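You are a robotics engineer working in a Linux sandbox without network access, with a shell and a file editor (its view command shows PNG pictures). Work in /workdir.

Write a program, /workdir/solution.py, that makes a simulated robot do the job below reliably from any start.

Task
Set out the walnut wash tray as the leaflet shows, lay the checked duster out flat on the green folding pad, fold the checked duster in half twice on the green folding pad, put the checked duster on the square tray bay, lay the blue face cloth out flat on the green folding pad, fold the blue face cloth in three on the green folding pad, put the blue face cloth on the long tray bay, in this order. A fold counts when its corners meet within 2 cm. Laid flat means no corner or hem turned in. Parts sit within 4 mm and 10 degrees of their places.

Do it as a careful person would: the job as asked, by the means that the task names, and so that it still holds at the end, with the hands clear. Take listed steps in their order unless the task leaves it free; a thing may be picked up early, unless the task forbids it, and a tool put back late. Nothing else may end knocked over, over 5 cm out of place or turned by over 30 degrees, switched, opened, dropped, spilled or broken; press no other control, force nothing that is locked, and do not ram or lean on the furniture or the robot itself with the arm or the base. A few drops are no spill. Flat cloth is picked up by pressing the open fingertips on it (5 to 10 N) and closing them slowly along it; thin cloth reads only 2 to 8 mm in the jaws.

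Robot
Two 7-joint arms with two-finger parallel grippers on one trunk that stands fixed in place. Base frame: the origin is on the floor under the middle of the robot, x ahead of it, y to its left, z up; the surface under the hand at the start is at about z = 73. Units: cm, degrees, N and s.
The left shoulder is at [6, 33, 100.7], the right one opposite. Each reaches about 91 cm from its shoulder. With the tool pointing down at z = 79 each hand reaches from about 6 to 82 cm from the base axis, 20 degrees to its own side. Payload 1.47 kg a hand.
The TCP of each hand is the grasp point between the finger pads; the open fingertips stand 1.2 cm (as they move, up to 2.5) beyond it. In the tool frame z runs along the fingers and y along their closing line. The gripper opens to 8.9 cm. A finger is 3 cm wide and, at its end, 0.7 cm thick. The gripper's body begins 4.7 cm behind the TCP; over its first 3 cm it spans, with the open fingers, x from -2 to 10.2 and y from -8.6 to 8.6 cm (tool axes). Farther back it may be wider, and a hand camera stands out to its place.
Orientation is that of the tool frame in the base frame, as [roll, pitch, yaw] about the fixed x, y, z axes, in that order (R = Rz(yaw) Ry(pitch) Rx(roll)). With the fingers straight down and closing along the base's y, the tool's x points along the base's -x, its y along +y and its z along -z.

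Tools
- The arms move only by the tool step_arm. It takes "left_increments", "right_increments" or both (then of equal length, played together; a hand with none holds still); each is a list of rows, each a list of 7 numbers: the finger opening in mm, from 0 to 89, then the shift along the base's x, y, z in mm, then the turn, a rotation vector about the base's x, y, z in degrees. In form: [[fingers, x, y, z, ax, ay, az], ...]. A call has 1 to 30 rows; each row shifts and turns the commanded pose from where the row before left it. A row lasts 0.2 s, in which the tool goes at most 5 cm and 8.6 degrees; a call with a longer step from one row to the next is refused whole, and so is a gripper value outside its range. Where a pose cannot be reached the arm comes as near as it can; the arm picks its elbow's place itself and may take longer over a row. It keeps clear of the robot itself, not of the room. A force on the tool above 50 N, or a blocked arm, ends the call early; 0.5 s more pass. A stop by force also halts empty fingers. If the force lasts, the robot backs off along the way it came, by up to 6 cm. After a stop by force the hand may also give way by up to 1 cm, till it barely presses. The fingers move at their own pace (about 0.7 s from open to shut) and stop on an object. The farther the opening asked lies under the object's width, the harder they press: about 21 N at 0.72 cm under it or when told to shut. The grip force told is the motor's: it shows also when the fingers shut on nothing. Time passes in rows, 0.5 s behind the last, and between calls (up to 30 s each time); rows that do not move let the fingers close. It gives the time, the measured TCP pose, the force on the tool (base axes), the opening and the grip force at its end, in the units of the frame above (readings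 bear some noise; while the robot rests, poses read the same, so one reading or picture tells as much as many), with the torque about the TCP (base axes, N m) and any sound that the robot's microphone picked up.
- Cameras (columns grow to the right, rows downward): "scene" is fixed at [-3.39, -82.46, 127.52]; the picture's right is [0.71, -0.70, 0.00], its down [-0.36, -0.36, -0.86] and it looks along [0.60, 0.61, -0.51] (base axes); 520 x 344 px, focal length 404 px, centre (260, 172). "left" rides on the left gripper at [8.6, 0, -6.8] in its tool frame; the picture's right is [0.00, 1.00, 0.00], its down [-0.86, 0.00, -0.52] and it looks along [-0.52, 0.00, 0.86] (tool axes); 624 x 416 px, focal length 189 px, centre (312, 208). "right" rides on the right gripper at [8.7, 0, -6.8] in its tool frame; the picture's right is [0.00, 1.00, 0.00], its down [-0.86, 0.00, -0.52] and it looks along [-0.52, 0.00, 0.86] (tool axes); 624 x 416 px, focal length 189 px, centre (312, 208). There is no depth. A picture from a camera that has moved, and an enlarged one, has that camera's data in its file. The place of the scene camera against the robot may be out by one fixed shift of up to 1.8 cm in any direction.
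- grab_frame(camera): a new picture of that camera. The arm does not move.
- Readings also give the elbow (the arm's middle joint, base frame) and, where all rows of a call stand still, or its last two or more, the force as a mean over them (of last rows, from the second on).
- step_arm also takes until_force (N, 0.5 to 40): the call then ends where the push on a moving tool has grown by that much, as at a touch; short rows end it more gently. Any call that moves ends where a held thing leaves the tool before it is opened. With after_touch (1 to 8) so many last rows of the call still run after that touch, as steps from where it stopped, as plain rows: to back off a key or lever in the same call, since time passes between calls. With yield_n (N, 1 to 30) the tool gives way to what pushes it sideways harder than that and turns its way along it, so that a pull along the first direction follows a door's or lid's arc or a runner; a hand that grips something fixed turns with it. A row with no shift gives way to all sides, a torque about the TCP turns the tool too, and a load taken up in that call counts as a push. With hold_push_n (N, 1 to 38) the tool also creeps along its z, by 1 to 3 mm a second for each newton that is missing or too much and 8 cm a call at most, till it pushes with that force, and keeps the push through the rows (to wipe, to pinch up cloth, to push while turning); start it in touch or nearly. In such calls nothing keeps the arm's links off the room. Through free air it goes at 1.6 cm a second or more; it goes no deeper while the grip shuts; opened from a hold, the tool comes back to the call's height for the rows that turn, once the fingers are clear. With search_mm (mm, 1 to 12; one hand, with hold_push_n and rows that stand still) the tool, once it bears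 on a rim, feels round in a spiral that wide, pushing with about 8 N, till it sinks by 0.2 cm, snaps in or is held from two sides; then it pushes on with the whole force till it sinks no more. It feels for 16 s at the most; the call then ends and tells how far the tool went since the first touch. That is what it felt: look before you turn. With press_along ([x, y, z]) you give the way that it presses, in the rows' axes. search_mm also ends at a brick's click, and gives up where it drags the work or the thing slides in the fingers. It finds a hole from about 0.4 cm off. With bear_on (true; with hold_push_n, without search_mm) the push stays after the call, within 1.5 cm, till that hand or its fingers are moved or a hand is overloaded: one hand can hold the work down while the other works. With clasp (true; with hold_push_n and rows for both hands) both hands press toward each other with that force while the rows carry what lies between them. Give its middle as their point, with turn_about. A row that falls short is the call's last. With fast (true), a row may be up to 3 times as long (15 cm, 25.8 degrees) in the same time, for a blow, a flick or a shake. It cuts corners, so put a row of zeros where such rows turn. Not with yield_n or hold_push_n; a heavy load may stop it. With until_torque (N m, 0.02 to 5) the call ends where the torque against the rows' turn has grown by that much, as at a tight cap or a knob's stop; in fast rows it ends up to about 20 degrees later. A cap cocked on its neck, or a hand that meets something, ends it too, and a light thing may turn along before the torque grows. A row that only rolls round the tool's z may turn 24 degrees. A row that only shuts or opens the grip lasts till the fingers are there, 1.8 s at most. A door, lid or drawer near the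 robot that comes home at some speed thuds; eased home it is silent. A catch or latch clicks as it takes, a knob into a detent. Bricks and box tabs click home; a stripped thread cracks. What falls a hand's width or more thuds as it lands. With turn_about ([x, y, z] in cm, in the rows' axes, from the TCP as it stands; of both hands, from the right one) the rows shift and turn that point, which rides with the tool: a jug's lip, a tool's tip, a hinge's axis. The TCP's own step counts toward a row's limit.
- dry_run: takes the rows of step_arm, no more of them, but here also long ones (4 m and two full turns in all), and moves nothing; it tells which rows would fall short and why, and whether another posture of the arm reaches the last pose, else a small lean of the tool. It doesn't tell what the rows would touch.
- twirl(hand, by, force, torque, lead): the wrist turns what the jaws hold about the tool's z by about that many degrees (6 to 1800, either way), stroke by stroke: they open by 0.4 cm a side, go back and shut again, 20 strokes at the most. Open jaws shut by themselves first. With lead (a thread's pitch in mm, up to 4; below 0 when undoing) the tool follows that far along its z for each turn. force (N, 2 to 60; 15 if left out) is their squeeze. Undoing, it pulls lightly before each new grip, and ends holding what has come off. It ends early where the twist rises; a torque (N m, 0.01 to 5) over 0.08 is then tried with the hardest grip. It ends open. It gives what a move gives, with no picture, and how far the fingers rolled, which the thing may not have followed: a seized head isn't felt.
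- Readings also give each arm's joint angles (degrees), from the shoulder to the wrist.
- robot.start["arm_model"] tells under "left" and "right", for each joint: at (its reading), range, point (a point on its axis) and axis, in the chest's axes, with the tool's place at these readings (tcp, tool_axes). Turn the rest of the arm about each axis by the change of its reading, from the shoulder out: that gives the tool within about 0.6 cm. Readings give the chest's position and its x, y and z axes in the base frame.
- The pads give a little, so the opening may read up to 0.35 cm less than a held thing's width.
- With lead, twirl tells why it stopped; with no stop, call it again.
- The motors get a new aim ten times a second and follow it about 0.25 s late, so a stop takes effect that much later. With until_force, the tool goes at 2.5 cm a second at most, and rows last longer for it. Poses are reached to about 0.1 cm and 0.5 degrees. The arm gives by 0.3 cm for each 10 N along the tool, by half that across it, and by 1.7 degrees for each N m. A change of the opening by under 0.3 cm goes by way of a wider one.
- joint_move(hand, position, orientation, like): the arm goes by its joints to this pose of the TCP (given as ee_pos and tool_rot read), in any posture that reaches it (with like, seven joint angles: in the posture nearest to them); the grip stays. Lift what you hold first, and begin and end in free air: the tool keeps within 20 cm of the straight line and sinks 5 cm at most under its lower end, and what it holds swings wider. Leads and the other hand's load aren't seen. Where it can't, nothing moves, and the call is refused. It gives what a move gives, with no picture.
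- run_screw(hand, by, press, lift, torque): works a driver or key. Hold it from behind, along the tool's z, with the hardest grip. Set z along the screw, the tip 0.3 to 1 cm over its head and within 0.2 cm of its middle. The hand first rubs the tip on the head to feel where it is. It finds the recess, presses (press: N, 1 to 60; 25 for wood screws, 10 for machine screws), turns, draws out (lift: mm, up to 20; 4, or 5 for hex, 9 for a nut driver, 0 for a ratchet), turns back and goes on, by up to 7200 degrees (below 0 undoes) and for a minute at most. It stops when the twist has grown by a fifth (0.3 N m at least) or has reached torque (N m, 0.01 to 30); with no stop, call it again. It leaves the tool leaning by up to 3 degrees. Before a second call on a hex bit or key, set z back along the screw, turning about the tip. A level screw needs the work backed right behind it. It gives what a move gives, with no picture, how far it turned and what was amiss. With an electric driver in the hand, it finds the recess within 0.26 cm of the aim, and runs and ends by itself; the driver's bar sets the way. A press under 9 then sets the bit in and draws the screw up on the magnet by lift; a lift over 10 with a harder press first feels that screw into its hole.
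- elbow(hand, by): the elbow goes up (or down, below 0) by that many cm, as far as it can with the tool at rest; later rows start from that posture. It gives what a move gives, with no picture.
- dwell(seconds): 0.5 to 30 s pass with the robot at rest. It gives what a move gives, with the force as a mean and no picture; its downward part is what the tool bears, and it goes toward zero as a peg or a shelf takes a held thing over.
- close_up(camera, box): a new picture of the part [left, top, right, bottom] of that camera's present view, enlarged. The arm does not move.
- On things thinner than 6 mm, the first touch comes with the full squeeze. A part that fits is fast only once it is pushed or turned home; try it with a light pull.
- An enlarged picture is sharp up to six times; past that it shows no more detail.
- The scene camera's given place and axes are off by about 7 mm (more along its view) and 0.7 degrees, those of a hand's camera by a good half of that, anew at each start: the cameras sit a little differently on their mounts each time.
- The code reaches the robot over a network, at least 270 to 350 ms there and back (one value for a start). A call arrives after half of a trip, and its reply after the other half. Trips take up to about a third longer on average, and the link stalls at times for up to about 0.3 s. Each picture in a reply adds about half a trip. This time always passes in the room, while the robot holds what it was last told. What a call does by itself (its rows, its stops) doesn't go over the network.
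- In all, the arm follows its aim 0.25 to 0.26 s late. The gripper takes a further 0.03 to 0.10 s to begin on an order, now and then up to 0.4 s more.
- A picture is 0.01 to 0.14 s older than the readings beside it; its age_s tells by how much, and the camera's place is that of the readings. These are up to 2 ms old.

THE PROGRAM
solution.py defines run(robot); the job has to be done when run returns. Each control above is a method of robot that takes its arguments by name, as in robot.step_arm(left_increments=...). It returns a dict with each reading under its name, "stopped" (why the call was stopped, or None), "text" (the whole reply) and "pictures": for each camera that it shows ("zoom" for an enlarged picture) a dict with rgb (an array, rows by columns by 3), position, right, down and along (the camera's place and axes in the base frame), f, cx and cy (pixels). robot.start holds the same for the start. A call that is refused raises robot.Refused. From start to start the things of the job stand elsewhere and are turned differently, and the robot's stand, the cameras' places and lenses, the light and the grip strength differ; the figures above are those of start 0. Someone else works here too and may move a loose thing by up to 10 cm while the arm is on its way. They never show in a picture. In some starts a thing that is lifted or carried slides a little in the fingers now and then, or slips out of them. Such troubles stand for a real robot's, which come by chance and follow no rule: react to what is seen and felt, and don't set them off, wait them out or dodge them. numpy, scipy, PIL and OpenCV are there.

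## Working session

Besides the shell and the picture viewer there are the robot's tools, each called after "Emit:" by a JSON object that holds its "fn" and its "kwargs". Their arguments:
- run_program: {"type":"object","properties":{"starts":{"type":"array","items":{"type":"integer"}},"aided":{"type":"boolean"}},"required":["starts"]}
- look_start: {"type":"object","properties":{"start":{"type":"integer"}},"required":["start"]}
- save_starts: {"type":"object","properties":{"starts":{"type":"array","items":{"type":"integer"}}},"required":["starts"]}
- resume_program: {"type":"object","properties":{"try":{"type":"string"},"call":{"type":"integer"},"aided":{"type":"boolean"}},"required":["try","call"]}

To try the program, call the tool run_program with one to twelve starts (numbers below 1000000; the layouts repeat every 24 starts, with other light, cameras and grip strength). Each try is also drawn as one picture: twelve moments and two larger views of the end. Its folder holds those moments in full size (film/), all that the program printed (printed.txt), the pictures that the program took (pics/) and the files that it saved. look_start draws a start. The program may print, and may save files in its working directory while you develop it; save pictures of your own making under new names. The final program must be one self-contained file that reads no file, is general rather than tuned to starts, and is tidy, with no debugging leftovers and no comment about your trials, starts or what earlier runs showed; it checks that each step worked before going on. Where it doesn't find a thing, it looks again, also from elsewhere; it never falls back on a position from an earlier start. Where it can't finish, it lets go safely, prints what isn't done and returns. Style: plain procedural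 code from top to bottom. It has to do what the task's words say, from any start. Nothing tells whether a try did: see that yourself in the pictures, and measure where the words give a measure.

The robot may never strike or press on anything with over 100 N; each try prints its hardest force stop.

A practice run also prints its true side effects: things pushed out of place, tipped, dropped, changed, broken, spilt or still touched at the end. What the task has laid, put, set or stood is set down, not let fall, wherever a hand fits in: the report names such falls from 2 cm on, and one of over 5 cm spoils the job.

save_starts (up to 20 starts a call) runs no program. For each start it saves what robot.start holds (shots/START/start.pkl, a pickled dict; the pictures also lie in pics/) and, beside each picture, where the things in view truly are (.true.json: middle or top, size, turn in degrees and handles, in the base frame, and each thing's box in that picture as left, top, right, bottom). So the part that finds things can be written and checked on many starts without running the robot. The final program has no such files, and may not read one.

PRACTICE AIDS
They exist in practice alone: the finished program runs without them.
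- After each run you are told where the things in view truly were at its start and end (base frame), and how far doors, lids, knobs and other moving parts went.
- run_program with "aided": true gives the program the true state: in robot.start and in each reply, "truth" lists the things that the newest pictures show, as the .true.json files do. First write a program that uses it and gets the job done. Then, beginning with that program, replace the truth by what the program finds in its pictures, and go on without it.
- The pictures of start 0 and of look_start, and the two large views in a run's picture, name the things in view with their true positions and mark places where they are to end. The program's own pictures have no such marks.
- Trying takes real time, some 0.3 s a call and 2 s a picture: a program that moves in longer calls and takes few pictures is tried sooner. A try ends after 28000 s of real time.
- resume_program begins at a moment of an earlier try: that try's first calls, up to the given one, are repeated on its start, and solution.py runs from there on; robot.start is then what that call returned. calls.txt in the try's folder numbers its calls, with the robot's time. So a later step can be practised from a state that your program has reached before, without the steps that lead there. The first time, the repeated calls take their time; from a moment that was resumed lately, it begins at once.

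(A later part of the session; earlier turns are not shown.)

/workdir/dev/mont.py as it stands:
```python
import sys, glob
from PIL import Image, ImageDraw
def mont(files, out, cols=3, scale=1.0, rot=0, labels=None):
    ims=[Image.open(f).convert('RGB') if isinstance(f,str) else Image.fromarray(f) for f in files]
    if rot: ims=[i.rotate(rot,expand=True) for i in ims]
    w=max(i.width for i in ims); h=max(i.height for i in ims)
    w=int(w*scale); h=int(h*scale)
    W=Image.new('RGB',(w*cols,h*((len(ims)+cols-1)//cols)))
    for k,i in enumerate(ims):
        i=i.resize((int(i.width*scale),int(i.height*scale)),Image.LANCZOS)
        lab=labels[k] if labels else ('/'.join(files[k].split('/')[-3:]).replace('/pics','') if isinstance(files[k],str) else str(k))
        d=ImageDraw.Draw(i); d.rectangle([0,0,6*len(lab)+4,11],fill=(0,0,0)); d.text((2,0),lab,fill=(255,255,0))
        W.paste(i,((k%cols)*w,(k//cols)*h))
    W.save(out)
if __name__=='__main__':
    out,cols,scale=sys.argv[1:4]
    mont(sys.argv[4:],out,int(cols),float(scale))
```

```bash
cd /workdir && sed -n 520,700p src/c_cloth.py; cat src/x_exp5.py; cat dev/mm.py; cat dev/seq.sh; cat dev/ed.py
```

```text
    quad = quadrangle(line)
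    rear, front = hem_facing(quad, -ahead)[0], hem_facing(quad, ahead)[0][::-1]
    return rear + (front - rear) * share


def drawn_in(ends, by):
    way = unit(ends[1] - ends[0])
    return ends + [by * way, -by * way]


def lift_by_line(spots, hang, prefer):
    """Both hands pinch the cloth at the spots and lift it. Returns their middle, span and angle."""
    middle, span, angle = stand_abreast(spots, prefer)
    pinch(lambda height: abreast(middle, height, span, angle), 48)
    move({**abreast(middle, hang, span, angle), 'step': 2})
    if not holds_cloth(*HANDS):
        raise Trouble('the fold was not caught')
    return middle, span, angle


def lay_crease(pose, end, ahead):
    """Tips the held crease forward onto the cloth's level and slides the fingers off it. pose(place, height, lean) gives the goals."""
    move({**pose(end, 1.05, -40 * ahead), 'step': 1})
    move({**with_grip(shifted(0), 22), 'rows': 4, 'ease': True}, {**shifted(at(3 * ahead, 3)), 'step': 1.5}, pose(end + 3 * ahead, 12))


def crosswise():
    """The hands' angle for a hem that runs away from the robot: the hand on the pad's side is the near one."""
    return 0 if state['pad'][1] < 0 else 180


def fold_once(cloth, line):
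    """The cloth is lifted by its middle line, so that the halves hang together, and laid down with the crease ahead."""
    hang, pad = CLOTH_SIZE[cloth] / 2 - 2, state['pad']
    end = np.array([max(pad[0] - 1.5, 44), pad[1] + 2])
    span = lift_by_line(drawn_in(fold_line(line, AHEAD, 0.5), 1.8), hang + 2, 90)[1]

    def pose(point, height, lean=(0, 0)):
        return abreast(point, height, span, 90, lean)

    move(*draw_down(pose, end, AHEAD, hang, 2))
    lay_crease(pose, end, AHEAD)


def fold_again(cloth, line):
    """The right hand turns the right end of the folded cloth over onto the left one.
    Returns False, with the end laid back, if the lower layer did not come along."""
    (ends, normal), (far_ends, far_normal) = (hem_facing(quadrangle(line), way) for way in (-LEFT, LEFT))
    last, _, last_angle = stand_abreast(far_ends - (BITE + 0.2) * far_normal, 180)
    first, _, angle = stand_abreast(ends - BITE * normal, 180)
    pinch(lambda height: abreast(first, height, 0, angle, -state['tilt'] * normal), 45, {'right': normal}, state['layers'])
    peek(['right'])  # DEV
    arc = []
    for turn in range(0, 181, 20):
        along, up = (1 - direction(turn)[0]) / 2, 0.4 * norm(last - first) * direction(turn)[1]
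        arc.append({**abreast(first + along * (last - first), up + 1, 0, angle + along * (last_angle - angle)), 'step': 1.5})
    move(*arc[1:6])
    pic = picture('right')
    bare = [at(ends[0] + along * (ends[1] - ends[0]) - back * normal, CLOTH_Z) for along in np.linspace(-0.2, 1.2, 15) for back in range(8)]
    mask = cloth_mask(pic, cloth)
    left_behind = 1 if mask is None else np.nanmean(sample(pic, mask.astype(float), bare))
    log('left behind', float(left_behind), jaws('right'))  # DEV
    view()  # DEV
    if left_behind > 0.1 or not holds_cloth('right'):
        move(*arc[4::-1], abreast(first + normal, 0.7, 0, angle))
        let_go(['right'], normal)
        return False
    move(*arc[6:])
    let_go(['right'], -normal, 30)
    return True


def smooth_pack(line, shares):
    """Smooths out the hems that were turned over last."""
    ends, normal = hem_facing(quadrangle(line), LEFT)
    angle = stand_abreast(ends, 180)[2]
    for share in shares:
        spread(lambda height: abreast(ends[0] + share * (ends[1] - ends[0]) - 5.5 * normal, height + 0.8, 0, angle), normal)


def fold_in_three(cloth, line):
    """The cloth is lifted a third of the way along and that crease is laid on the far hem: three layers in one move."""
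    ahead, third = LEFT if state['pad'][1] < 0 else -LEFT, CLOTH_SIZE[cloth] / 3
    middle, span, angle = lift_by_line(drawn_in(fold_line(line, ahead, 1 / 3), 1.8), third, crosswise())
    far = fold_line(line, ahead, 1).mean(0)
    ahead = unit(far - middle)
    end = far - state.get('short', 3.0) * ahead

    def pose(point, height, lean=(0, 0)):
        return abreast(point, height, span, angle, lean)

    move({**pose(middle + (third - 1) * ahead, third - 1), 'step': 2}, {**pose(end - ahead, 3, -15 * ahead), 'step': 2})
    lay_crease(pose, end, ahead)


def bay_middle(bay):
    return placed(state['tray'], [(bay[0] + bay[1]) / 2, (bay[2] + bay[3]) / 2])


def draw_into_square_bay(cloth, line):
    """The right hand lifts the duster's last crease and draws it over the tray's rim, the other edge trailing."""
    ends, normal = hem_facing(quadrangle(line), -LEFT)
    first, _, angle = stand_abreast(ends - BITE * normal, 180)
    ahead, turn = direction(state['tray'][2] - 90), 180 + state['tray'][2]
    last = bay_middle(SQUARE_BAY) + ahead * (CLOTH_SIZE[cloth] / 4 - 1.2)
    pinch(lambda height: abreast(first, height, 0, angle), 45, {'right': normal})
    move({**abreast(first, 5.5, 0, angle), 'step': 1.5}, {**abreast(last - 22 * ahead, 5.5, 0, turn), 'step': 1.5})
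    if not holds_cloth('right'):
        raise Trouble('the %s was not caught' % cloth)
    move({**abreast(last - 2 * ahead, 5.5, 0, turn), 'step': 1.5}, {**abreast(last, 1.0, 0, turn), 'step': 1})
    view()  # DEV
    let_go(['right'], ahead, 18)


def facing(middle, height, span, angle, lean, aside):
    """Goals for the hands facing each other, the right hand at that angle from the left one, which is set aside; they lean apart."""
    way = direction(angle)
    return {h: tips(h, middle - SIDE[h] * span / 2 * way + aside * (h == 'left') * left_of(way), height,
                    nearest_turn(angle + 90, 135, 180), SIDE[h] * lean * way) for h in HANDS}


def sling_into_long_bay(cloth, line):
    """The hands take the strip by its two ends and carry it sagging between them.
    If the bay is far for the left hand, that takes its end off the middle and stops as near as it can."""
    edges = {h: hem_facing(quadrangle(line), -SIDE[h] * AHEAD) for h in HANDS}
    spots = [ends.mean(0) - BITE * normal for ends, normal in edges.values()]
    middle, span, angle = np.mean(spots, 0), norm(spots[1] - spots[0]), heading(spots[1] - spots[0])
    slack, lean = 0.9 * span, 15
    for short in np.arange(0, 16, 0.3):
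        shift, aside, swing = min(short, 0.8), np.clip(short - 0.8, 0, 2.2), max(short - 3, 0)
        end, turn = bay_middle(LONG_BAY) + [-shift, shift + swing / 2], state['tray'][2] - math.degrees(swing / span)
        point, yaw, tilt, _ = facing(end, 1.2, span, turn, lean, aside)['left']
        if in_reach('left', point, np.r_[yaw, tilt]):
            break
    log('short of the bay', short, tilt)  # DEV
    pinch(lambda height: facing(middle, height, span, angle, state['tilt'], aside), 45, {h: normal for h, (_, normal) in edges.items()}, state['layers'])

    def pose(point, height, apart, heading=turn):
        return facing(point, height, apart, heading, lean, aside)

    move({**pose(middle, 0.25 * span, slack, angle), 'step': 1.2}, {**pose(middle, 16, slack, angle), 'step': 2.5})
    view()  # DEV
    if not holds_cloth(*HANDS):
        raise Trouble('the %s was not caught' % cloth)
    move(*[{**pose(middle + part * (end - middle), 16, slack, angle + part * (turn - angle)), 'step': 2.5} for part in (0.3, 0.6, 0.8, 1)])
    move({**pose(end, 0.3 * span + 1, slack), 'step': 2}, {**pose(end, 1.2, span), 'step': 1})
    view()  # DEV
    move({**with_grip(pose(end, 1.5, span + 2.4), 30), 'rows': 5, 'ease': True}, {**pose(end, 4.5, span + 4), 'step': 2})
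    move({'right': goal(place('right') + [-4, -10, 16])})
    move({'left': goal(place('left') + [0, 12, 8])}, {'left': park('left')})


LAY={0: [44.28, 13.46, 100.36, 39.15, -24.67, 106.24], 1: [42.33, 18.68, 101.1, 35.23, -60.4, 101.43], 2: [43.9, 34.62, 105.88, 40.7, -53.02, 106.68], 3: [36.87, 13.17, 107.6, 33.26, -62.38, 98.76], 4: [43.78, 15.01, 105.75, 40.8, -21.86, 107.69], 5: [47.48, 15.26, 97.05, 35.02, -60.63, 101.34], 6: [43.8, 14.95, 99.72, 45.74, -28.57, 103.9], 7: [41.11, 21.31, 105.96, 46.68, -64.76, 99.88], 8: [47.51, 27.54, 101.84, 46.99, -64.39, 105.39], 9: [49.18, 11.56, 97.78, 33.22, -62.4, 101.9], 10: [39.55, 24.02, 104.21, 54.38, -8.93, 99.73], 11: [39.86, 23.5, 103.84, 44.79, -11.66, 104.46], 12: [56.92, 31.8, 99.68, 61.31, -19.17, 97.56], 13: [49.37, 20.31, 97.17, 35.26, -60.37, 105.53], 14: [41.62, 20.23, 104.04, 44.39, -67.52, 103.49], 15: [44.69, 38.35, 101.82, 50.25, -59.56, 100.51], 16: [49.24, 33.67, 97.41, 45.59, -8.03, 102.76], 17: [42.21, 19.03, 101.82, 47.09, -28.04, 102.4], 18: [48.66, 21.99, 97.19, 47.34, -63.94, 100.98], 19: [47.95, 32.76, 102.8, 38.91, -55.88, 104.99], 20: [45.0, 10.72, 98.35, 43.37, -28.65, 102.9], 21: [42.51, 18.3, 106.47, 35.38, -60.23, 101.67], 22: [38.8, 25.25, 105.68, 59.81, -21.16, 97.55], 23: [47.71, 23.99, 97.42, 49.21, -22.22, 98.74]}
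def layout():
    v=np.array(state['robot'].start['left_ee_pos']+state['robot'].start['right_ee_pos']); return min(LAY,key=lambda k:np.linalg.norm(v-LAY[k]))
def peek(hands=('left',)):
    for h in hands: close_up(h, place(h)+2*axes(h)[:,2], 4.5)


def view(half=15):
    """test only: the scene camera's view of the low hands"""
    pic=state['robot'].start['pictures']['scene']; pic={k:np.array(v,float) for k,v in pic.items() if k in('position','right','down','along','f','cx','cy')}
    low=[place(h) for h in HANDS if state['grip'][h]<5] or [place('right')]
    p=np.mean(low,0); p[2]=(p[2]+73)/2; c=project(pic,p); r=half*pic['f']/((p-pic['position'])@pic['along']); sz=np.array([1.5*r,r]); c=np.clip(c,sz,[520,344]-sz)
    keep(state['robot'].close_up(camera='scene',box=[int(v) for v in np.r_[c-sz,c+sz]]))

def side_view(cloth):
    """test only: the pack's corners from above and from the left"""
    line=find_cloth(cloth); p=line.mean(0); close_up('left',at(p,74),10)
    move({'left':goal(at(p+[0,22],86),270,(0,-35),89)}); close_up('left',at(p+[0,6],74),7)
    return line
def run(robot):
    begin(robot)
    n=layout(); cloth=DUSTER if n in DUSTERS else FACE_CLOTH; k=(DUSTERS if n in DUSTERS else BLUES).index(n)
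    try:
        get_ready(); find_tray(); tell('ready'); state['limit']=290
        state['chores']=[['hem','corners'],['corners','hem']][k%2]; state['along']=(3,6)[k//2%2]
        line=lay_flat(cloth,find_cloth(cloth,(2,26)))
        if area(line)>0.85*np.prod(FLAT_SIDES[cloth]):
            log('FOLD')
            if cloth==DUSTER:
                fold_once(cloth,line); state.update([dict(tilt=0,layers=2),dict(tilt=3,layers=2),dict(tilt=4,layers=1),dict(tilt=0,layers=2)][k//2%4])
                for _ in range(3):
                    if fold_again(cloth,find_cloth(cloth)): break
                line=side_view(cloth); smooth_pack(line,[0.5] if k%2 else [0.2,0.8]); line=side_view(cloth)
                draw_into_square_bay(cloth,line)
                look_at(cloth,bay_middle(SQUARE_BAY),74.2,13)
            else:
                fold_in_three(cloth,line); line=find_cloth(cloth)
                state.update([dict(tilt=5,layers=1),dict(tilt=3,layers=2)][k//2%2])
                sling_into_long_bay(cloth,line)
                look_at(cloth,bay_middle(LONG_BAY),74.2,17)
    except Exception as e:
        import traceback; log(traceback.format_exc()[-500:])
    tell('end'); pickle.dump(state['replies'],open('log.pkl','wb'))
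DUSTERS=[0,4,10,6,12,16,9,2]; BLUES=[3,7,15,5]
#!/usr/bin/env python3
"""mm.py cols scale run:idx,idx,a-b ...   (indices count the pngs of a run; negative from the end)"""
import sys,glob,os
sys.path.insert(0,'/workdir/dev')
from mont import mont
out='/workdir/dev/m.png'
if os.path.exists(out): os.remove(out)
fs=[]
for a in sys.argv[3:]:
    if a.endswith('.png'):
        if os.path.exists(a): fs.append(a)
        continue
    run,ix=a.split(':'); r,s=run.split('/')
    F=sorted(glob.glob(f'/workdir/runs/{int(r):03d}_start{s}/pics/*.png'),key=lambda f:(int(os.path.basename(f).split('_')[0]),f))
    for i in ix.split(','):
        if '~' in i: a,b=i.split('~'); fs+=F[int(a):int(b) if b else None]
        elif -len(F)<=int(i)<len(F): fs.append(F[int(i)])
mont(fs,out,int(sys.argv[1]),float(sys.argv[2]))
#!/bin/bash
for d in /workdir/runs/$1_start*; do echo "${d##*start}: $(grep -E "LOOK|MISS|RELAY|HEAP|FOLD|TROUBLE|SMOOTH|left behind|Error|Trouble:" $d/log.txt | awk '{if($3=="LOOK") printf "%s(%s) ",$2,$5; else if ($3=="TROUBLE") printf "T<%s %s %s %s> ",$5,$6,$7,$8; else if ($3=="[taut]") printf ""; else if ($3=="left") printf "lb=%s ",$5; else if ($1 ~ /^[0-9]/) printf "%s%s ",substr($3,1,1),($3=="SMOOTH"?substr($4,1,1):""); else printf "!!%s",$0}' | cut -c1-600)"; done
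class Ed:
    def __init__(s,p): s.p='/workdir/src/'+p; s.s=open(s.p).read()
    def rep(s,a,b):
        assert s.s.count(a)==1,(a,s.s.count(a)); s.s=s.s.replace(a,b)
    def fn(s,name,new):
        """replace a whole top-level function"""
        i=s.s.index('def '+name+'('); j=s.s.find('\n\n\n',i); j=len(s.s.rstrip('\n')) if j<0 else j
        if new: s.s=s.s[:i]+new.strip('\n')+s.s[j:]
        else: s.s=s.s[:i]+s.s[j+3:]
    def save(s): open(s.p,'w').write(s.s)
```

```bash
cd /workdir && bash dev/seq.sh 018; ls runs/018* | head -30; ls runs
```

```text
0: #13(189) H #21(678) Sh #22(681) Sc #23(567) R #24(592) R M #25(732) F #26(386) lb=0.08 #31(206) #34(218) #35(221) #39(213) 
10: #13(163) #14(161) H M #22(609) R M T<corner slipped  > #23(166) H T<corner was caught > #42(226) H #59(589) 
12: #13(146) #14(160) H M #22(695) Sh #23(708) Sc #24(538) R #25(754) Sh #26(760) F #27(374) lb=0.22 #31(374) lb=0.11 #35(365) lb=0.0 #39(186) #42(194) #46(184) 
15: #13(135) H #27(568) Sh #28(597) Sc #29(346) R #30(476) R #31(588) F #32(241) #37(226) 
16: #13(324) H M M #21(650) Sc T<in row 18 (right> #22(424) R M #23(750) Sc T<in row 18 (left> #24(311) H #32(706) F #33(337) lb=0.14 #37(307) lb=0.32 #41(314) lb=0.0 #45(173) #48(176) #52(195) 
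2: #13(162) #14(153) H #22(689) Sc T<left hand did not> #23(170) #24(159) H #32(639) R #33(689) Sc T<right hand did not> #34(390) H #42(619) 
3: #13(141) H #21(584) Sh #22(581) Sc #23(532) R #24(612) Sh #25(619) Sc T<left hand did not> #26(172) #27(206) H #41(281) 
4: #13(151) H M #21(651) Sc #22(669) #23(669) R #24(732) Sc T<left hand did not> #25(395) H #36(686) F #37(407) lb=0.0 #42(199) #45(205) #49(198) 
5: #13(177) #14(175) H #25(424) R #26(605) Sc #27(407) #28(394) H #36(550) Sc #37(224) #38(219) 
6: #13(180) #14(182) H #22(664) Sc #23(524) #24(537) #25(537) R #26(740) Sc T<left hand did not> !!<run_path>.Trouble: stopped in row 9 (left hand): the force on the tool passed its limit at 68 N (the readings are from after the stop); the commanded pose is now the measured one
7: #13(137) H #24(548) Sc #25(414) R #26(607) Sc #27(455) R #28(535) Sc T<left hand did not> #29(279) H #37(517) 
9: #13(193) H #21(698) Sh #22(717) Sc #23(414) R M #24(588) R M #25(670) Sh #26(654) Sc #27(693) #28(693) F #29(368) lb=0.06 #34(210) #37(217) #41(202) 
runs/018_start0:
calls.txt
film
film.png
log.pkl
log.txt
pics
printed.txt
solution.py

runs/018_start10:
calls.txt
film
film.png
log.pkl
log.txt
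pics
printed.txt
solution.py

runs/018_start12:
calls.txt
film
film.png
log.pkl
log.txt
pics
printed.txt
solution.py

003_start0
004_start1
004_start1007
004_start2
004_start24
004_start25
004_start3
004_start4
004_start48
004_start5
004_start6
005_start1
006_start0
006_start1
006_start2
006_start3
006_start4
006_start5
007_start0
007_start1
007_start2
007_start3
007_start4
007_start5
007_start6
007_start7
008_start10
008_start11
008_start12
008_start13
008_start14
008_start15
008_start8
008_start9
009_start13
010_start0
010_start1
010_start10
010_start11
010_start2
010_start3
010_start4
010_start5
010_start6
010_start7
010_start8
010_start9
011_start0
012_start0
012_start1
012_start12
012_start13
012_start14
012_start16
012_start17
012_start2
012_start20
012_start22
012_start4
012_start8
013_start0
014_start0
014_start14
014_start16
014_start17
014_start20
014_start23
014_start3
014_start5
015_start0
015_start1
015_start10
015_start2
015_start21
015_start22
015_start23
015_start3
015_start4
015_start5
015_start6
015_start7
016_start0
016_start1
016_start10
016_start11
016_start12
016_start16
016_start3
016_start4
016_start5
016_start6
016_start7
016_start9
017_start0
017_start1
017_start10
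017_start11
017_start12
017_start15
017_start16
017_start3
017_start4
017_start5
017_start6
017_start7
018_start0
018_start10
018_start12
018_start15
018_start16
018_start2
018_start3
018_start4
018_start5
018_start6
018_start7
018_start9
```

```bash
cd /workdir && for s in 0 4 12 9; do echo "== $s"; grep -E "LOOK|TRUE|FOLD|left behind|SMOOTH|RELAY|HEAP" runs/018_start$s/log.txt | cut -c1-230 | tail -22; done; python3 dev/mm.py 4 0.6 018/0:24~39
```

```text
== 0
180s #22 TRUE [[-12.2, -13.7, 0.1], [13.5, -14.3, 0.1], [14.4, 10.7, 0.1], [-9.5, 13.6, 0.1]] top 2.9
180s #22 SMOOTH corners
237s #23 LOOK area 567 sides [21.8, 27.3, 20.6, 26.6] gaps [0.2, 0.0, 0.0, 0.6] mid [7.4, -2.8] K [(18, 10, 95, 0.6), (-2, 12, 95, 0.7), (-4, -14, 90, 0.3), (18, -18, 73, 1.1)]
237s #23 TRUE [[-4.2, -14.6, 0.1], [18.8, -18.2, 1.3], [20.4, 9.0, 0.5], [-2.1, 11.9, 0.1]] top 1.4
237s #23 RELAY
267s #24 LOOK area 592 sides [27.6, 22.7, 27.7, 20.2] gaps [0.1, 0.7, 0.1, 0.4] mid [-1.4, 0.4] K [(9, 15, 96, 0.8), (-12, 14, 93, 0.8), (-13, -13, 100, 1.4), (10, -13, 88, 0.5)]
267s #24 TRUE [[-11.9, 13.3, 0.1], [-12.8, -12.4, 1.4], [9.7, -13.2, 0.1], [8.5, 14.5, 0.1]] top 1.8
267s #24 RELAY
305s #25 LOOK area 732 sides [26.9, 27.6, 27.2, 26.6] gaps [0.2, 0.8, 0.0, 0.2] mid [-0.0, 0.7] K [(14, 15, 78, 1.2), (-13, 14, 90, 1.1), (-13, -13, 76, 1.2), (13, -13, 94, 1.3)]
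305s #25 TRUE [[-12.6, 13.8, 2.2], [-13.2, -13.1, 0.7], [12.6, -13.2, 0.1], [13.4, 14.1, 0.8]] top 2.2
305s #25 FOLD
334s #26 LOOK area 386 sides [14.1, 27.1, 13.9, 28.2] gaps [0.6, 0.1, 0.1, 0.4] mid [-7.0, 2.0] K [(1, 16, 88, 0.7), (-13, 16, 90, 1.0), (-14, -12, 90, 0.5), (0, -12, 90, 0.5)]
334s #26 TRUE [[-12.7, 15.7, 1.5], [-13.6, -11.9, 0.6], [0.1, -11.6, 0.1], [0.5, 15.3, 0.2]] top 1.5
355s #29 left behind 0.08 0.28
367s #31 LOOK area 206 sides [14.6, 14.1, 14.3, 15.1] gaps [0.5, 0.1, 0.9, 1.7] mid [-7.0, 9.5] K [(1, 15, 90, 0.7), (-13, 15, 116, 3.5), (-15, 2, 90, 1.2), (0, 2, 92, 0.6)]
367s #31 TRUE [[-14.0, 2.2, 0.7], [-0.3, 2.0, 1.0], [0.5, 15.3, 0.1], [-13.3, 15.5, 0.2]] top 2.9
395s #34 LOOK area 218 sides [14.9, 14.9, 14.0, 16.1] gaps [0.3, 0.3, 1.0, 2.1] mid [-7.0, 11.9] K [(-1, 19, 107, 2.0), (-11, 20, 132, 4.7), (-14, 17, 149, 6.6), (-15, 4, 89, 1.3), (0, 4, 86, 0.7)]
395s #34 TRUE [[-13.9, 4.1, 1.0], [-0.1, 3.6, 0.9], [-0.5, 17.9, 0.4], [-11.6, 20.4, -0.2]] top 2.4
398s #35 LOOK area 221 sides [14.7, 15.0, 14.1, 16.5] gaps [0.2, 0.4, 0.8, 2.2] mid [-6.9, 11.6] K [(-1, 18, 112, 2.7), (-10, 20, 134, 5.6), (-14, 16, 152, 7.7), (-14, 4, 88, 0.8), (0, 3, 90, 0.6)]
398s #35 TRUE [[-13.9, 4.1, 1.0], [-0.1, 3.6, 0.9], [-0.5, 17.9, 0.4], [-11.6, 20.4, -0.2]] top 2.4
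426s #39 LOOK area 213 sides [14.2, 14.3, 13.5, 17.1] gaps [0.4, 0.3, 0.2, 1.2] mid [-5.9, -29.2] K [(1, -23, 105, 1.6), (-11, -21, 104, 2.5), (-13, -26, 160, 7.9), (-13, -37, 85, 0.9), (1, -37, 93, 0.8)]
426s #39 TRUE [[-12.6, -37.0, 2.3], [0.6, -37.5, 0.4], [0.3, -23.2, 2.3], [-11.0, -21.1, 1.7]] top 2.7
== 4
241s #22 TRUE [[-12.1, -3.4, 0.1], [12.0, -8.9, 1.2], [15.9, 16.0, 1.6], [-6.5, 23.5, -0.2]] top 2.8
244s #23 LOOK area 669 sides [25.8, 25.7, 25.2, 27.1] gaps [0.1, 0.1, 0.3, 1.1] mid [2.6, 7.0] K [(17, 17, 94, 0.8), (-6, 23, 93, 0.7), (-12, -3, 88, 0.6), (13, -10, 71, 3.3)]
244s #23 TRUE [[-12.1, -3.4, 0.1], [12.0, -8.9, 1.2], [15.9, 16.0, 1.6], [-6.5, 23.5, -0.2]] top 2.8
244s #23 RELAY
274s #24 LOOK area 732 sides [26.3, 26.1, 28.3, 27.7] gaps [0.8, 0.2, 0.5, 0.4] mid [-0.8, 1.0] K [(14, 14, 85, 0.7), (-13, 15, 89, 0.7), (-15, -12, 92, 1.6), (13, -13, 64, 3.3)]
274s #24 TRUE [[-14.6, -11.8, 0.1], [12.0, -13.0, 0.1], [13.4, 13.1, 1.8], [-13.2, 15.2, 0.1]] top 1.8
274s #24 SMOOTH corners
300s #25 LOOK area 395 sides [23.6, 17.0, 14.6, 28.0] gaps [2.2, 0.2, 0.3, 0.2] mid [1.2, 2.7] K [(13, 10, 113, 2.9), (10, 13, 121, 6.6), (-3, 16, 86, 1.0), (-11, -10, 88, 1.5), (13, -4, 52, 4.8), (8, 0, 141, 7.6)]
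300s #25 TRUE [[-11.1, -9.4, 0.7], [12.0, -4.6, 0.1], [12.7, 10.9, 0.2], [-2.5, 15.9, 0.1]] top 4.3
300s #25 HEAP
420s #36 LOOK area 686 sides [27.0, 27.1, 23.7, 27.2] gaps [0.2, 0.4, 0.7, 1.0] mid [-0.7, -0.9] K [(12, 12, 68, 4.6), (-12, 12, 113, 4.7), (-14, -14, 86, 0.8), (13, -15, 79, 1.1)]
420s #36 TRUE [[-11.6, 12.7, 0.7], [-13.6, -14.0, 0.1], [12.1, -14.6, 1.8], [12.4, 11.5, 0.6]] top 3.1
420s #36 FOLD
447s #37 LOOK area 407 sides [28.7, 13.2, 28.1, 15.6] gaps [1.3, 0.3, 0.2, 0.8] mid [-7.8, 2.1] K [(0, 16, 97, 1.7), (-10, 17, 131, 5.4), (-16, 15, 91, 1.5), (-13, -13, 94, 0.8), (0, -12, 92, 0.6)]
447s #37 TRUE [[-15.4, 14.7, 0.1], [-13.4, -12.6, 0.4], [-0.1, -11.1, 1.0], [-0.2, 14.9, 0.1]] top 1.8
470s #40 left behind 0.0 0.32
483s #42 LOOK area 199 sides [14.5, 12.6, 16.0, 14.3] gaps [0.5, 0.8, 1.1, 1.6] mid [-7.9, 9.8] K [(0, 16, 112, 2.7), (-13, 17, 136, 4.0), (-16, 14, 135, 3.6), (-16, 3, 78, 1.8)]
483s #42 TRUE [[-15.4, 14.7, 0.1], [-15.1, 3.0, 0.1], [-1.7, 4.0, 1.3], [-0.2, 14.9, 0.1]] top 4.5
506s #45 LOOK area 205 sides [15.0, 12.7, 15.5, 15.1] gaps [0.6, 1.1, 1.3, 1.9] mid [-7.8, 10.3] K [(-2, 17, 126, 3.0), (-13, 18, 115, 2.3), (-16, 14, 136, 3.1), (-16, 3, 83, 1.8)]
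506s #45 TRUE [[-13.2, 17.5, -0.2], [-15.0, 3.0, 0.1], [-1.9, 4.2, 1.5], [-1.3, 16.1, 1.0]] top 4.5
536s #49 LOOK area 198 sides [13.1, 13.6, 16.4, 14.2] gaps [0.4, 0.7, 0.9, 1.5] mid [-4.7, -31.1] K [(4, -26, 98, 1.0), (-8, -23, 132, 3.6), (-12, -25, 121, 3.8), (-13, -37, 94, 1.0), (0, -38, 115, 3.7)]
536s #49 TRUE [[-12.6, -36.1, 2.0], [0.1, -37.4, 1.5], [3.1, -26.1, 2.3], [-11.6, -24.3, 0.4]] top 4.2
== 12
255s #24 RELAY
286s #25 LOOK area 754 sides [27.0, 27.4, 27.7, 27.7] gaps [0.0, 0.2, 0.2, 1.0] mid [0.5, -0.0] K [(14, 14, 108, 2.7), (-13, 13, 88, 0.6), (-13, -14, 84, 1.8), (14, -14, 86, 0.8)]
286s #25 TRUE [[-13.5, 13.2, 0.2], [-13.1, -13.9, 0.4], [13.5, -13.5, 1.5], [13.9, 12.7, 0.5]] top 1.8
286s #25 SMOOTH hem
302s #26 LOOK area 760 sides [27.0, 27.8, 27.7, 27.7] gaps [0.1, 0.2, 0.1, 0.6] mid [0.7, -0.1] K [(15, 14, 97, 1.2), (-13, 13, 87, 0.5), (-13, -14, 84, 1.9), (15, -14, 88, 0.6)]
302s #26 TRUE [[-13.5, 13.2, 0.2], [-12.9, -13.9, 0.3], [14.1, -13.5, 0.9], [14.2, 13.3, 0.3]] top 1.2
302s #26 FOLD
334s #27 LOOK area 374 sides [14.2, 27.3, 12.5, 28.8] gaps [0.9, 0.0, 0.1, 0.2] mid [-6.5, 2.1] K [(0, 16, 91, 0.5), (-13, 17, 86, 1.8), (-14, -12, 94, 2.1), (0, -12, 90, 0.8)]
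334s #27 TRUE [[-12.8, 15.7, 0.9], [-13.2, -11.4, 0.8], [0.0, -11.7, 0.2], [0.3, 15.7, 0.4]] top 2.0
350s #29 left behind 0.22 0.21
363s #31 LOOK area 374 sides [14.2, 27.8, 12.6, 27.9] gaps [0.8, 0.4, 0.0, 0.2] mid [-6.6, 2.2] K [(0, 16, 92, 0.6), (-13, 17, 86, 1.9), (-14, -12, 84, 1.4), (0, -12, 89, 0.9)]
363s #31 TRUE [[-13.1, -11.0, 1.9], [-0.5, -11.8, 0.2], [0.3, 15.7, 0.3], [-12.8, 15.8, 0.9]] top 2.1
379s #33 left behind 0.11 0.29
392s #35 LOOK area 365 sides [13.4, 27.5, 13.2, 28.5] gaps [1.8, 1.0, 0.4, 0.8] mid [-7.0, 2.0] K [(0, 16, 89, 0.7), (-11, 17, 115, 3.4), (-13, 16, 112, 2.9), (-12, -12, 111, 2.8), (-2, -13, 87, 1.1)]
392s #35 TRUE [[-12.2, -12.1, 0.3], [-2.3, -11.6, 1.8], [-0.4, 15.3, 1.5], [-13.0, 15.1, 1.0]] top 2.8
408s #37 left behind 0.0 0.32
421s #39 LOOK area 186 sides [15.1, 14.1, 13.3, 12.8] gaps [0.9, 0.3, 1.6, 0.3] mid [-6.9, 10.0] K [(1, 14, 129, 4.8), (-3, 17, 145, 6.2), (-13, 17, 77, 1.8), (-14, 10, 162, 8.2), (-15, 4, 104, 1.3), (0, 3, 94, 0.7)]
421s #39 TRUE [[-13.8, 4.0, 2.7], [-0.4, 3.4, 1.7], [0.4, 15.3, 0.1], [-12.7, 16.1, 1.8]] top 4.1
450s #42 LOOK area 194 sides [15.0, 15.1, 13.5, 12.9] gaps [0.8, 0.6, 0.8, 0.9] mid [-6.9, 11.1] K [(0, 18, 97, 1.5), (-11, 18, 140, 5.8), (-13, 15, 154, 8.8), (-15, 6, 107, 1.7), (-1, 3, 91, 0.7)]
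450s #42 TRUE [[-14.2, 5.8, 1.8], [-0.8, 3.3, 0.1], [0.2, 17.4, 0.1], [-12.8, 16.9, 0.8]] top 3.4
481s #46 LOOK area 184 sides [13.3, 13.8, 14.0, 13.4] gaps [0.7, 0.4, 0.4, 0.3] mid [-6.5, -30.2] K [(0, -23, 91, 0.5), (-12, -24, 156, 6.4), (-14, -25, 126, 4.1), (-13, -37, 106, 2.7), (1, -37, 89, 0.8)]
481s #46 TRUE [[-13.8, -24.5, 0.7], [-12.6, -36.4, 3.2], [0.2, -35.9, 2.3], [-0.4, -23.0, 0.9]] top 3.3
== 9
294s #24 TRUE [[-10.7, -8.8, 0.1], [13.2, -10.8, 0.4], [13.2, 16.3, 0.9], [-8.6, 12.9, 0.6]] top 3.6
294s #24 RELAY
332s #25 LOOK area 670 sides [27.3, 27.3, 27.2, 22.2] gaps [0.9, 1.0, 0.2, 1.5] mid [0.8, 1.4] K [(11, 15, 142, 3.7), (9, 16, 124, 2.6), (-12, 15, 49, 5.4), (-12, -13, 89, 1.9), (15, -10, 88, 0.4)]
332s #25 TRUE [[-11.7, 13.4, 1.5], [-11.8, -12.7, 0.1], [15.3, -10.3, 0.1], [8.9, 16.2, 0.6]] top 1.8
332s #25 SMOOTH hem
348s #26 LOOK area 654 sides [27.0, 24.9, 26.2, 24.3] gaps [0.7, 0.4, 0.0, 1.2] mid [-1.8, 1.7] K [(8, 15, 142, 3.7), (6, 17, 124, 2.7), (-16, 13, 94, 0.7), (-12, -13, 98, 1.6), (13, -9, 91, 0.4)]
348s #26 TRUE [[-15.4, 12.5, 1.5], [-11.9, -13.2, 0.1], [13.4, -8.8, 0.1], [5.9, 16.4, 0.5]] top 1.8
348s #26 SMOOTH corners
411s #27 LOOK area 693 sides [26.1, 26.1, 26.5, 26.8] gaps [0.5, 0.1, 0.1, 1.4] mid [-0.1, 7.1] K [(11, 22, 138, 3.7), (8, 24, 119, 2.3), (-16, 15, 104, 1.6), (-10, -10, 85, 1.2), (15, -2, 91, 0.5)]
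411s #27 TRUE [[-15.0, 15.0, 1.4], [-9.9, -9.6, 0.1], [15.5, -2.3, 0.1], [10.4, 22.4, -0.2]] top 1.8
413s #28 LOOK area 693 sides [26.1, 26.1, 26.6, 26.8] gaps [0.7, 0.1, 0.1, 1.5] mid [-0.0, 7.1] K [(11, 22, 134, 3.4), (8, 24, 123, 2.5), (-16, 15, 107, 1.7), (-10, -10, 85, 1.5), (15, -2, 91, 0.4)]
413s #28 TRUE [[-15.0, 15.0, 1.4], [-9.9, -9.6, 0.1], [15.5, -2.3, 0.1], [10.4, 22.4, -0.2]] top 1.8
413s #28 FOLD
442s #29 LOOK area 368 sides [27.9, 13.8, 26.1, 13.6] gaps [1.1, 0.7, 0.2, 0.3] mid [-2.2, 1.9] K [(5, 15, 85, 0.8), (-8, 16, 97, 1.6), (-8, -12, 87, 1.3), (5, -11, 88, 0.6)]
442s #29 TRUE [[-7.9, 15.2, 0.3], [-8.2, -12.2, 0.1], [5.3, -11.1, 0.2], [5.1, 14.9, 1.0]] top 1.6
463s #32 left behind 0.06 0.25
475s #34 LOOK area 210 sides [14.8, 13.0, 13.9, 17.5] gaps [1.0, 0.1, 0.3, 0.3] mid [-2.4, 8.0] K [(5, 15, 88, 0.7), (-8, 16, 94, 1.0), (-10, -1, 155, 9.2), (-10, -1, 86, 1.9), (4, 2, 107, 1.4)]
475s #34 TRUE [[-9.0, -1.1, 0.6], [3.9, 2.0, 0.8], [5.1, 14.9, 0.7], [-8.1, 15.5, 0.6]] top 4.2
504s #37 LOOK area 217 sides [14.9, 12.3, 13.9, 18.9] gaps [1.1, 0.2, 0.2, 0.7] mid [-2.3, 9.1] K [(5, 16, 88, 0.8), (-8, 18, 90, 1.1), (-11, 3, 135, 4.2), (-10, 0, 95, 1.4), (4, 3, 109, 1.4)]
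504s #37 TRUE [[-9.3, 0.7, 2.2], [3.9, 2.9, 1.7], [5.2, 15.2, 0.7], [-7.8, 16.8, 2.7]] top 3.6
533s #41 LOOK area 202 sides [14.5, 13.6, 11.4, 19.2] gaps [0.2, 0.9, 0.3, 1.6] mid [-3.6, -29.8] K [(-5, -20, 106, 2.9), (-8, -23, 152, 6.0), (-13, -38, 76, 3.4), (1, -38, 110, 1.4), (3, -25, 125, 2.8)]
533s #41 TRUE [[-11.4, -37.1, 3.5], [1.0, -37.6, 2.3], [4.5, -25.8, 3.5], [-7.8, -22.1, 0.4]] top 3.6
```

View /workdir/dev/m.png

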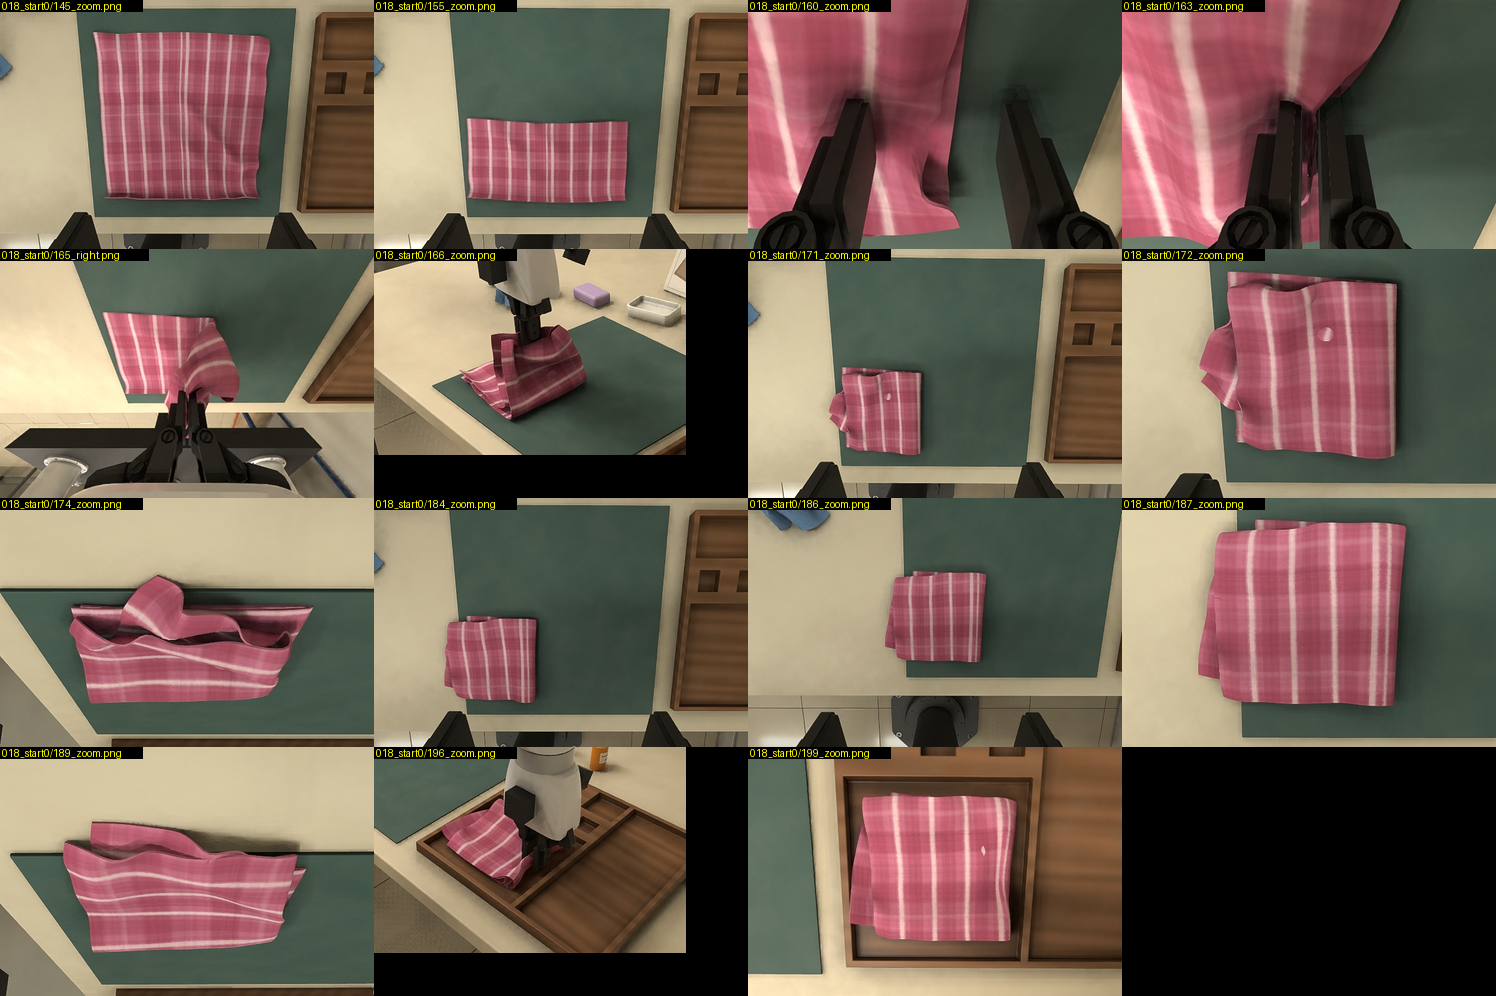

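```bash
cd /workdir && python3 dev/mm.py 5 0.5 018/4:35,36,39,40,42,43,46,48 018/9:27,28,31,32,34,35,37,40 018/12:25,26,37,39,40,42,43,45 018/15:30,31,33,34,36 018/16:31
```

```text
(no output)
```

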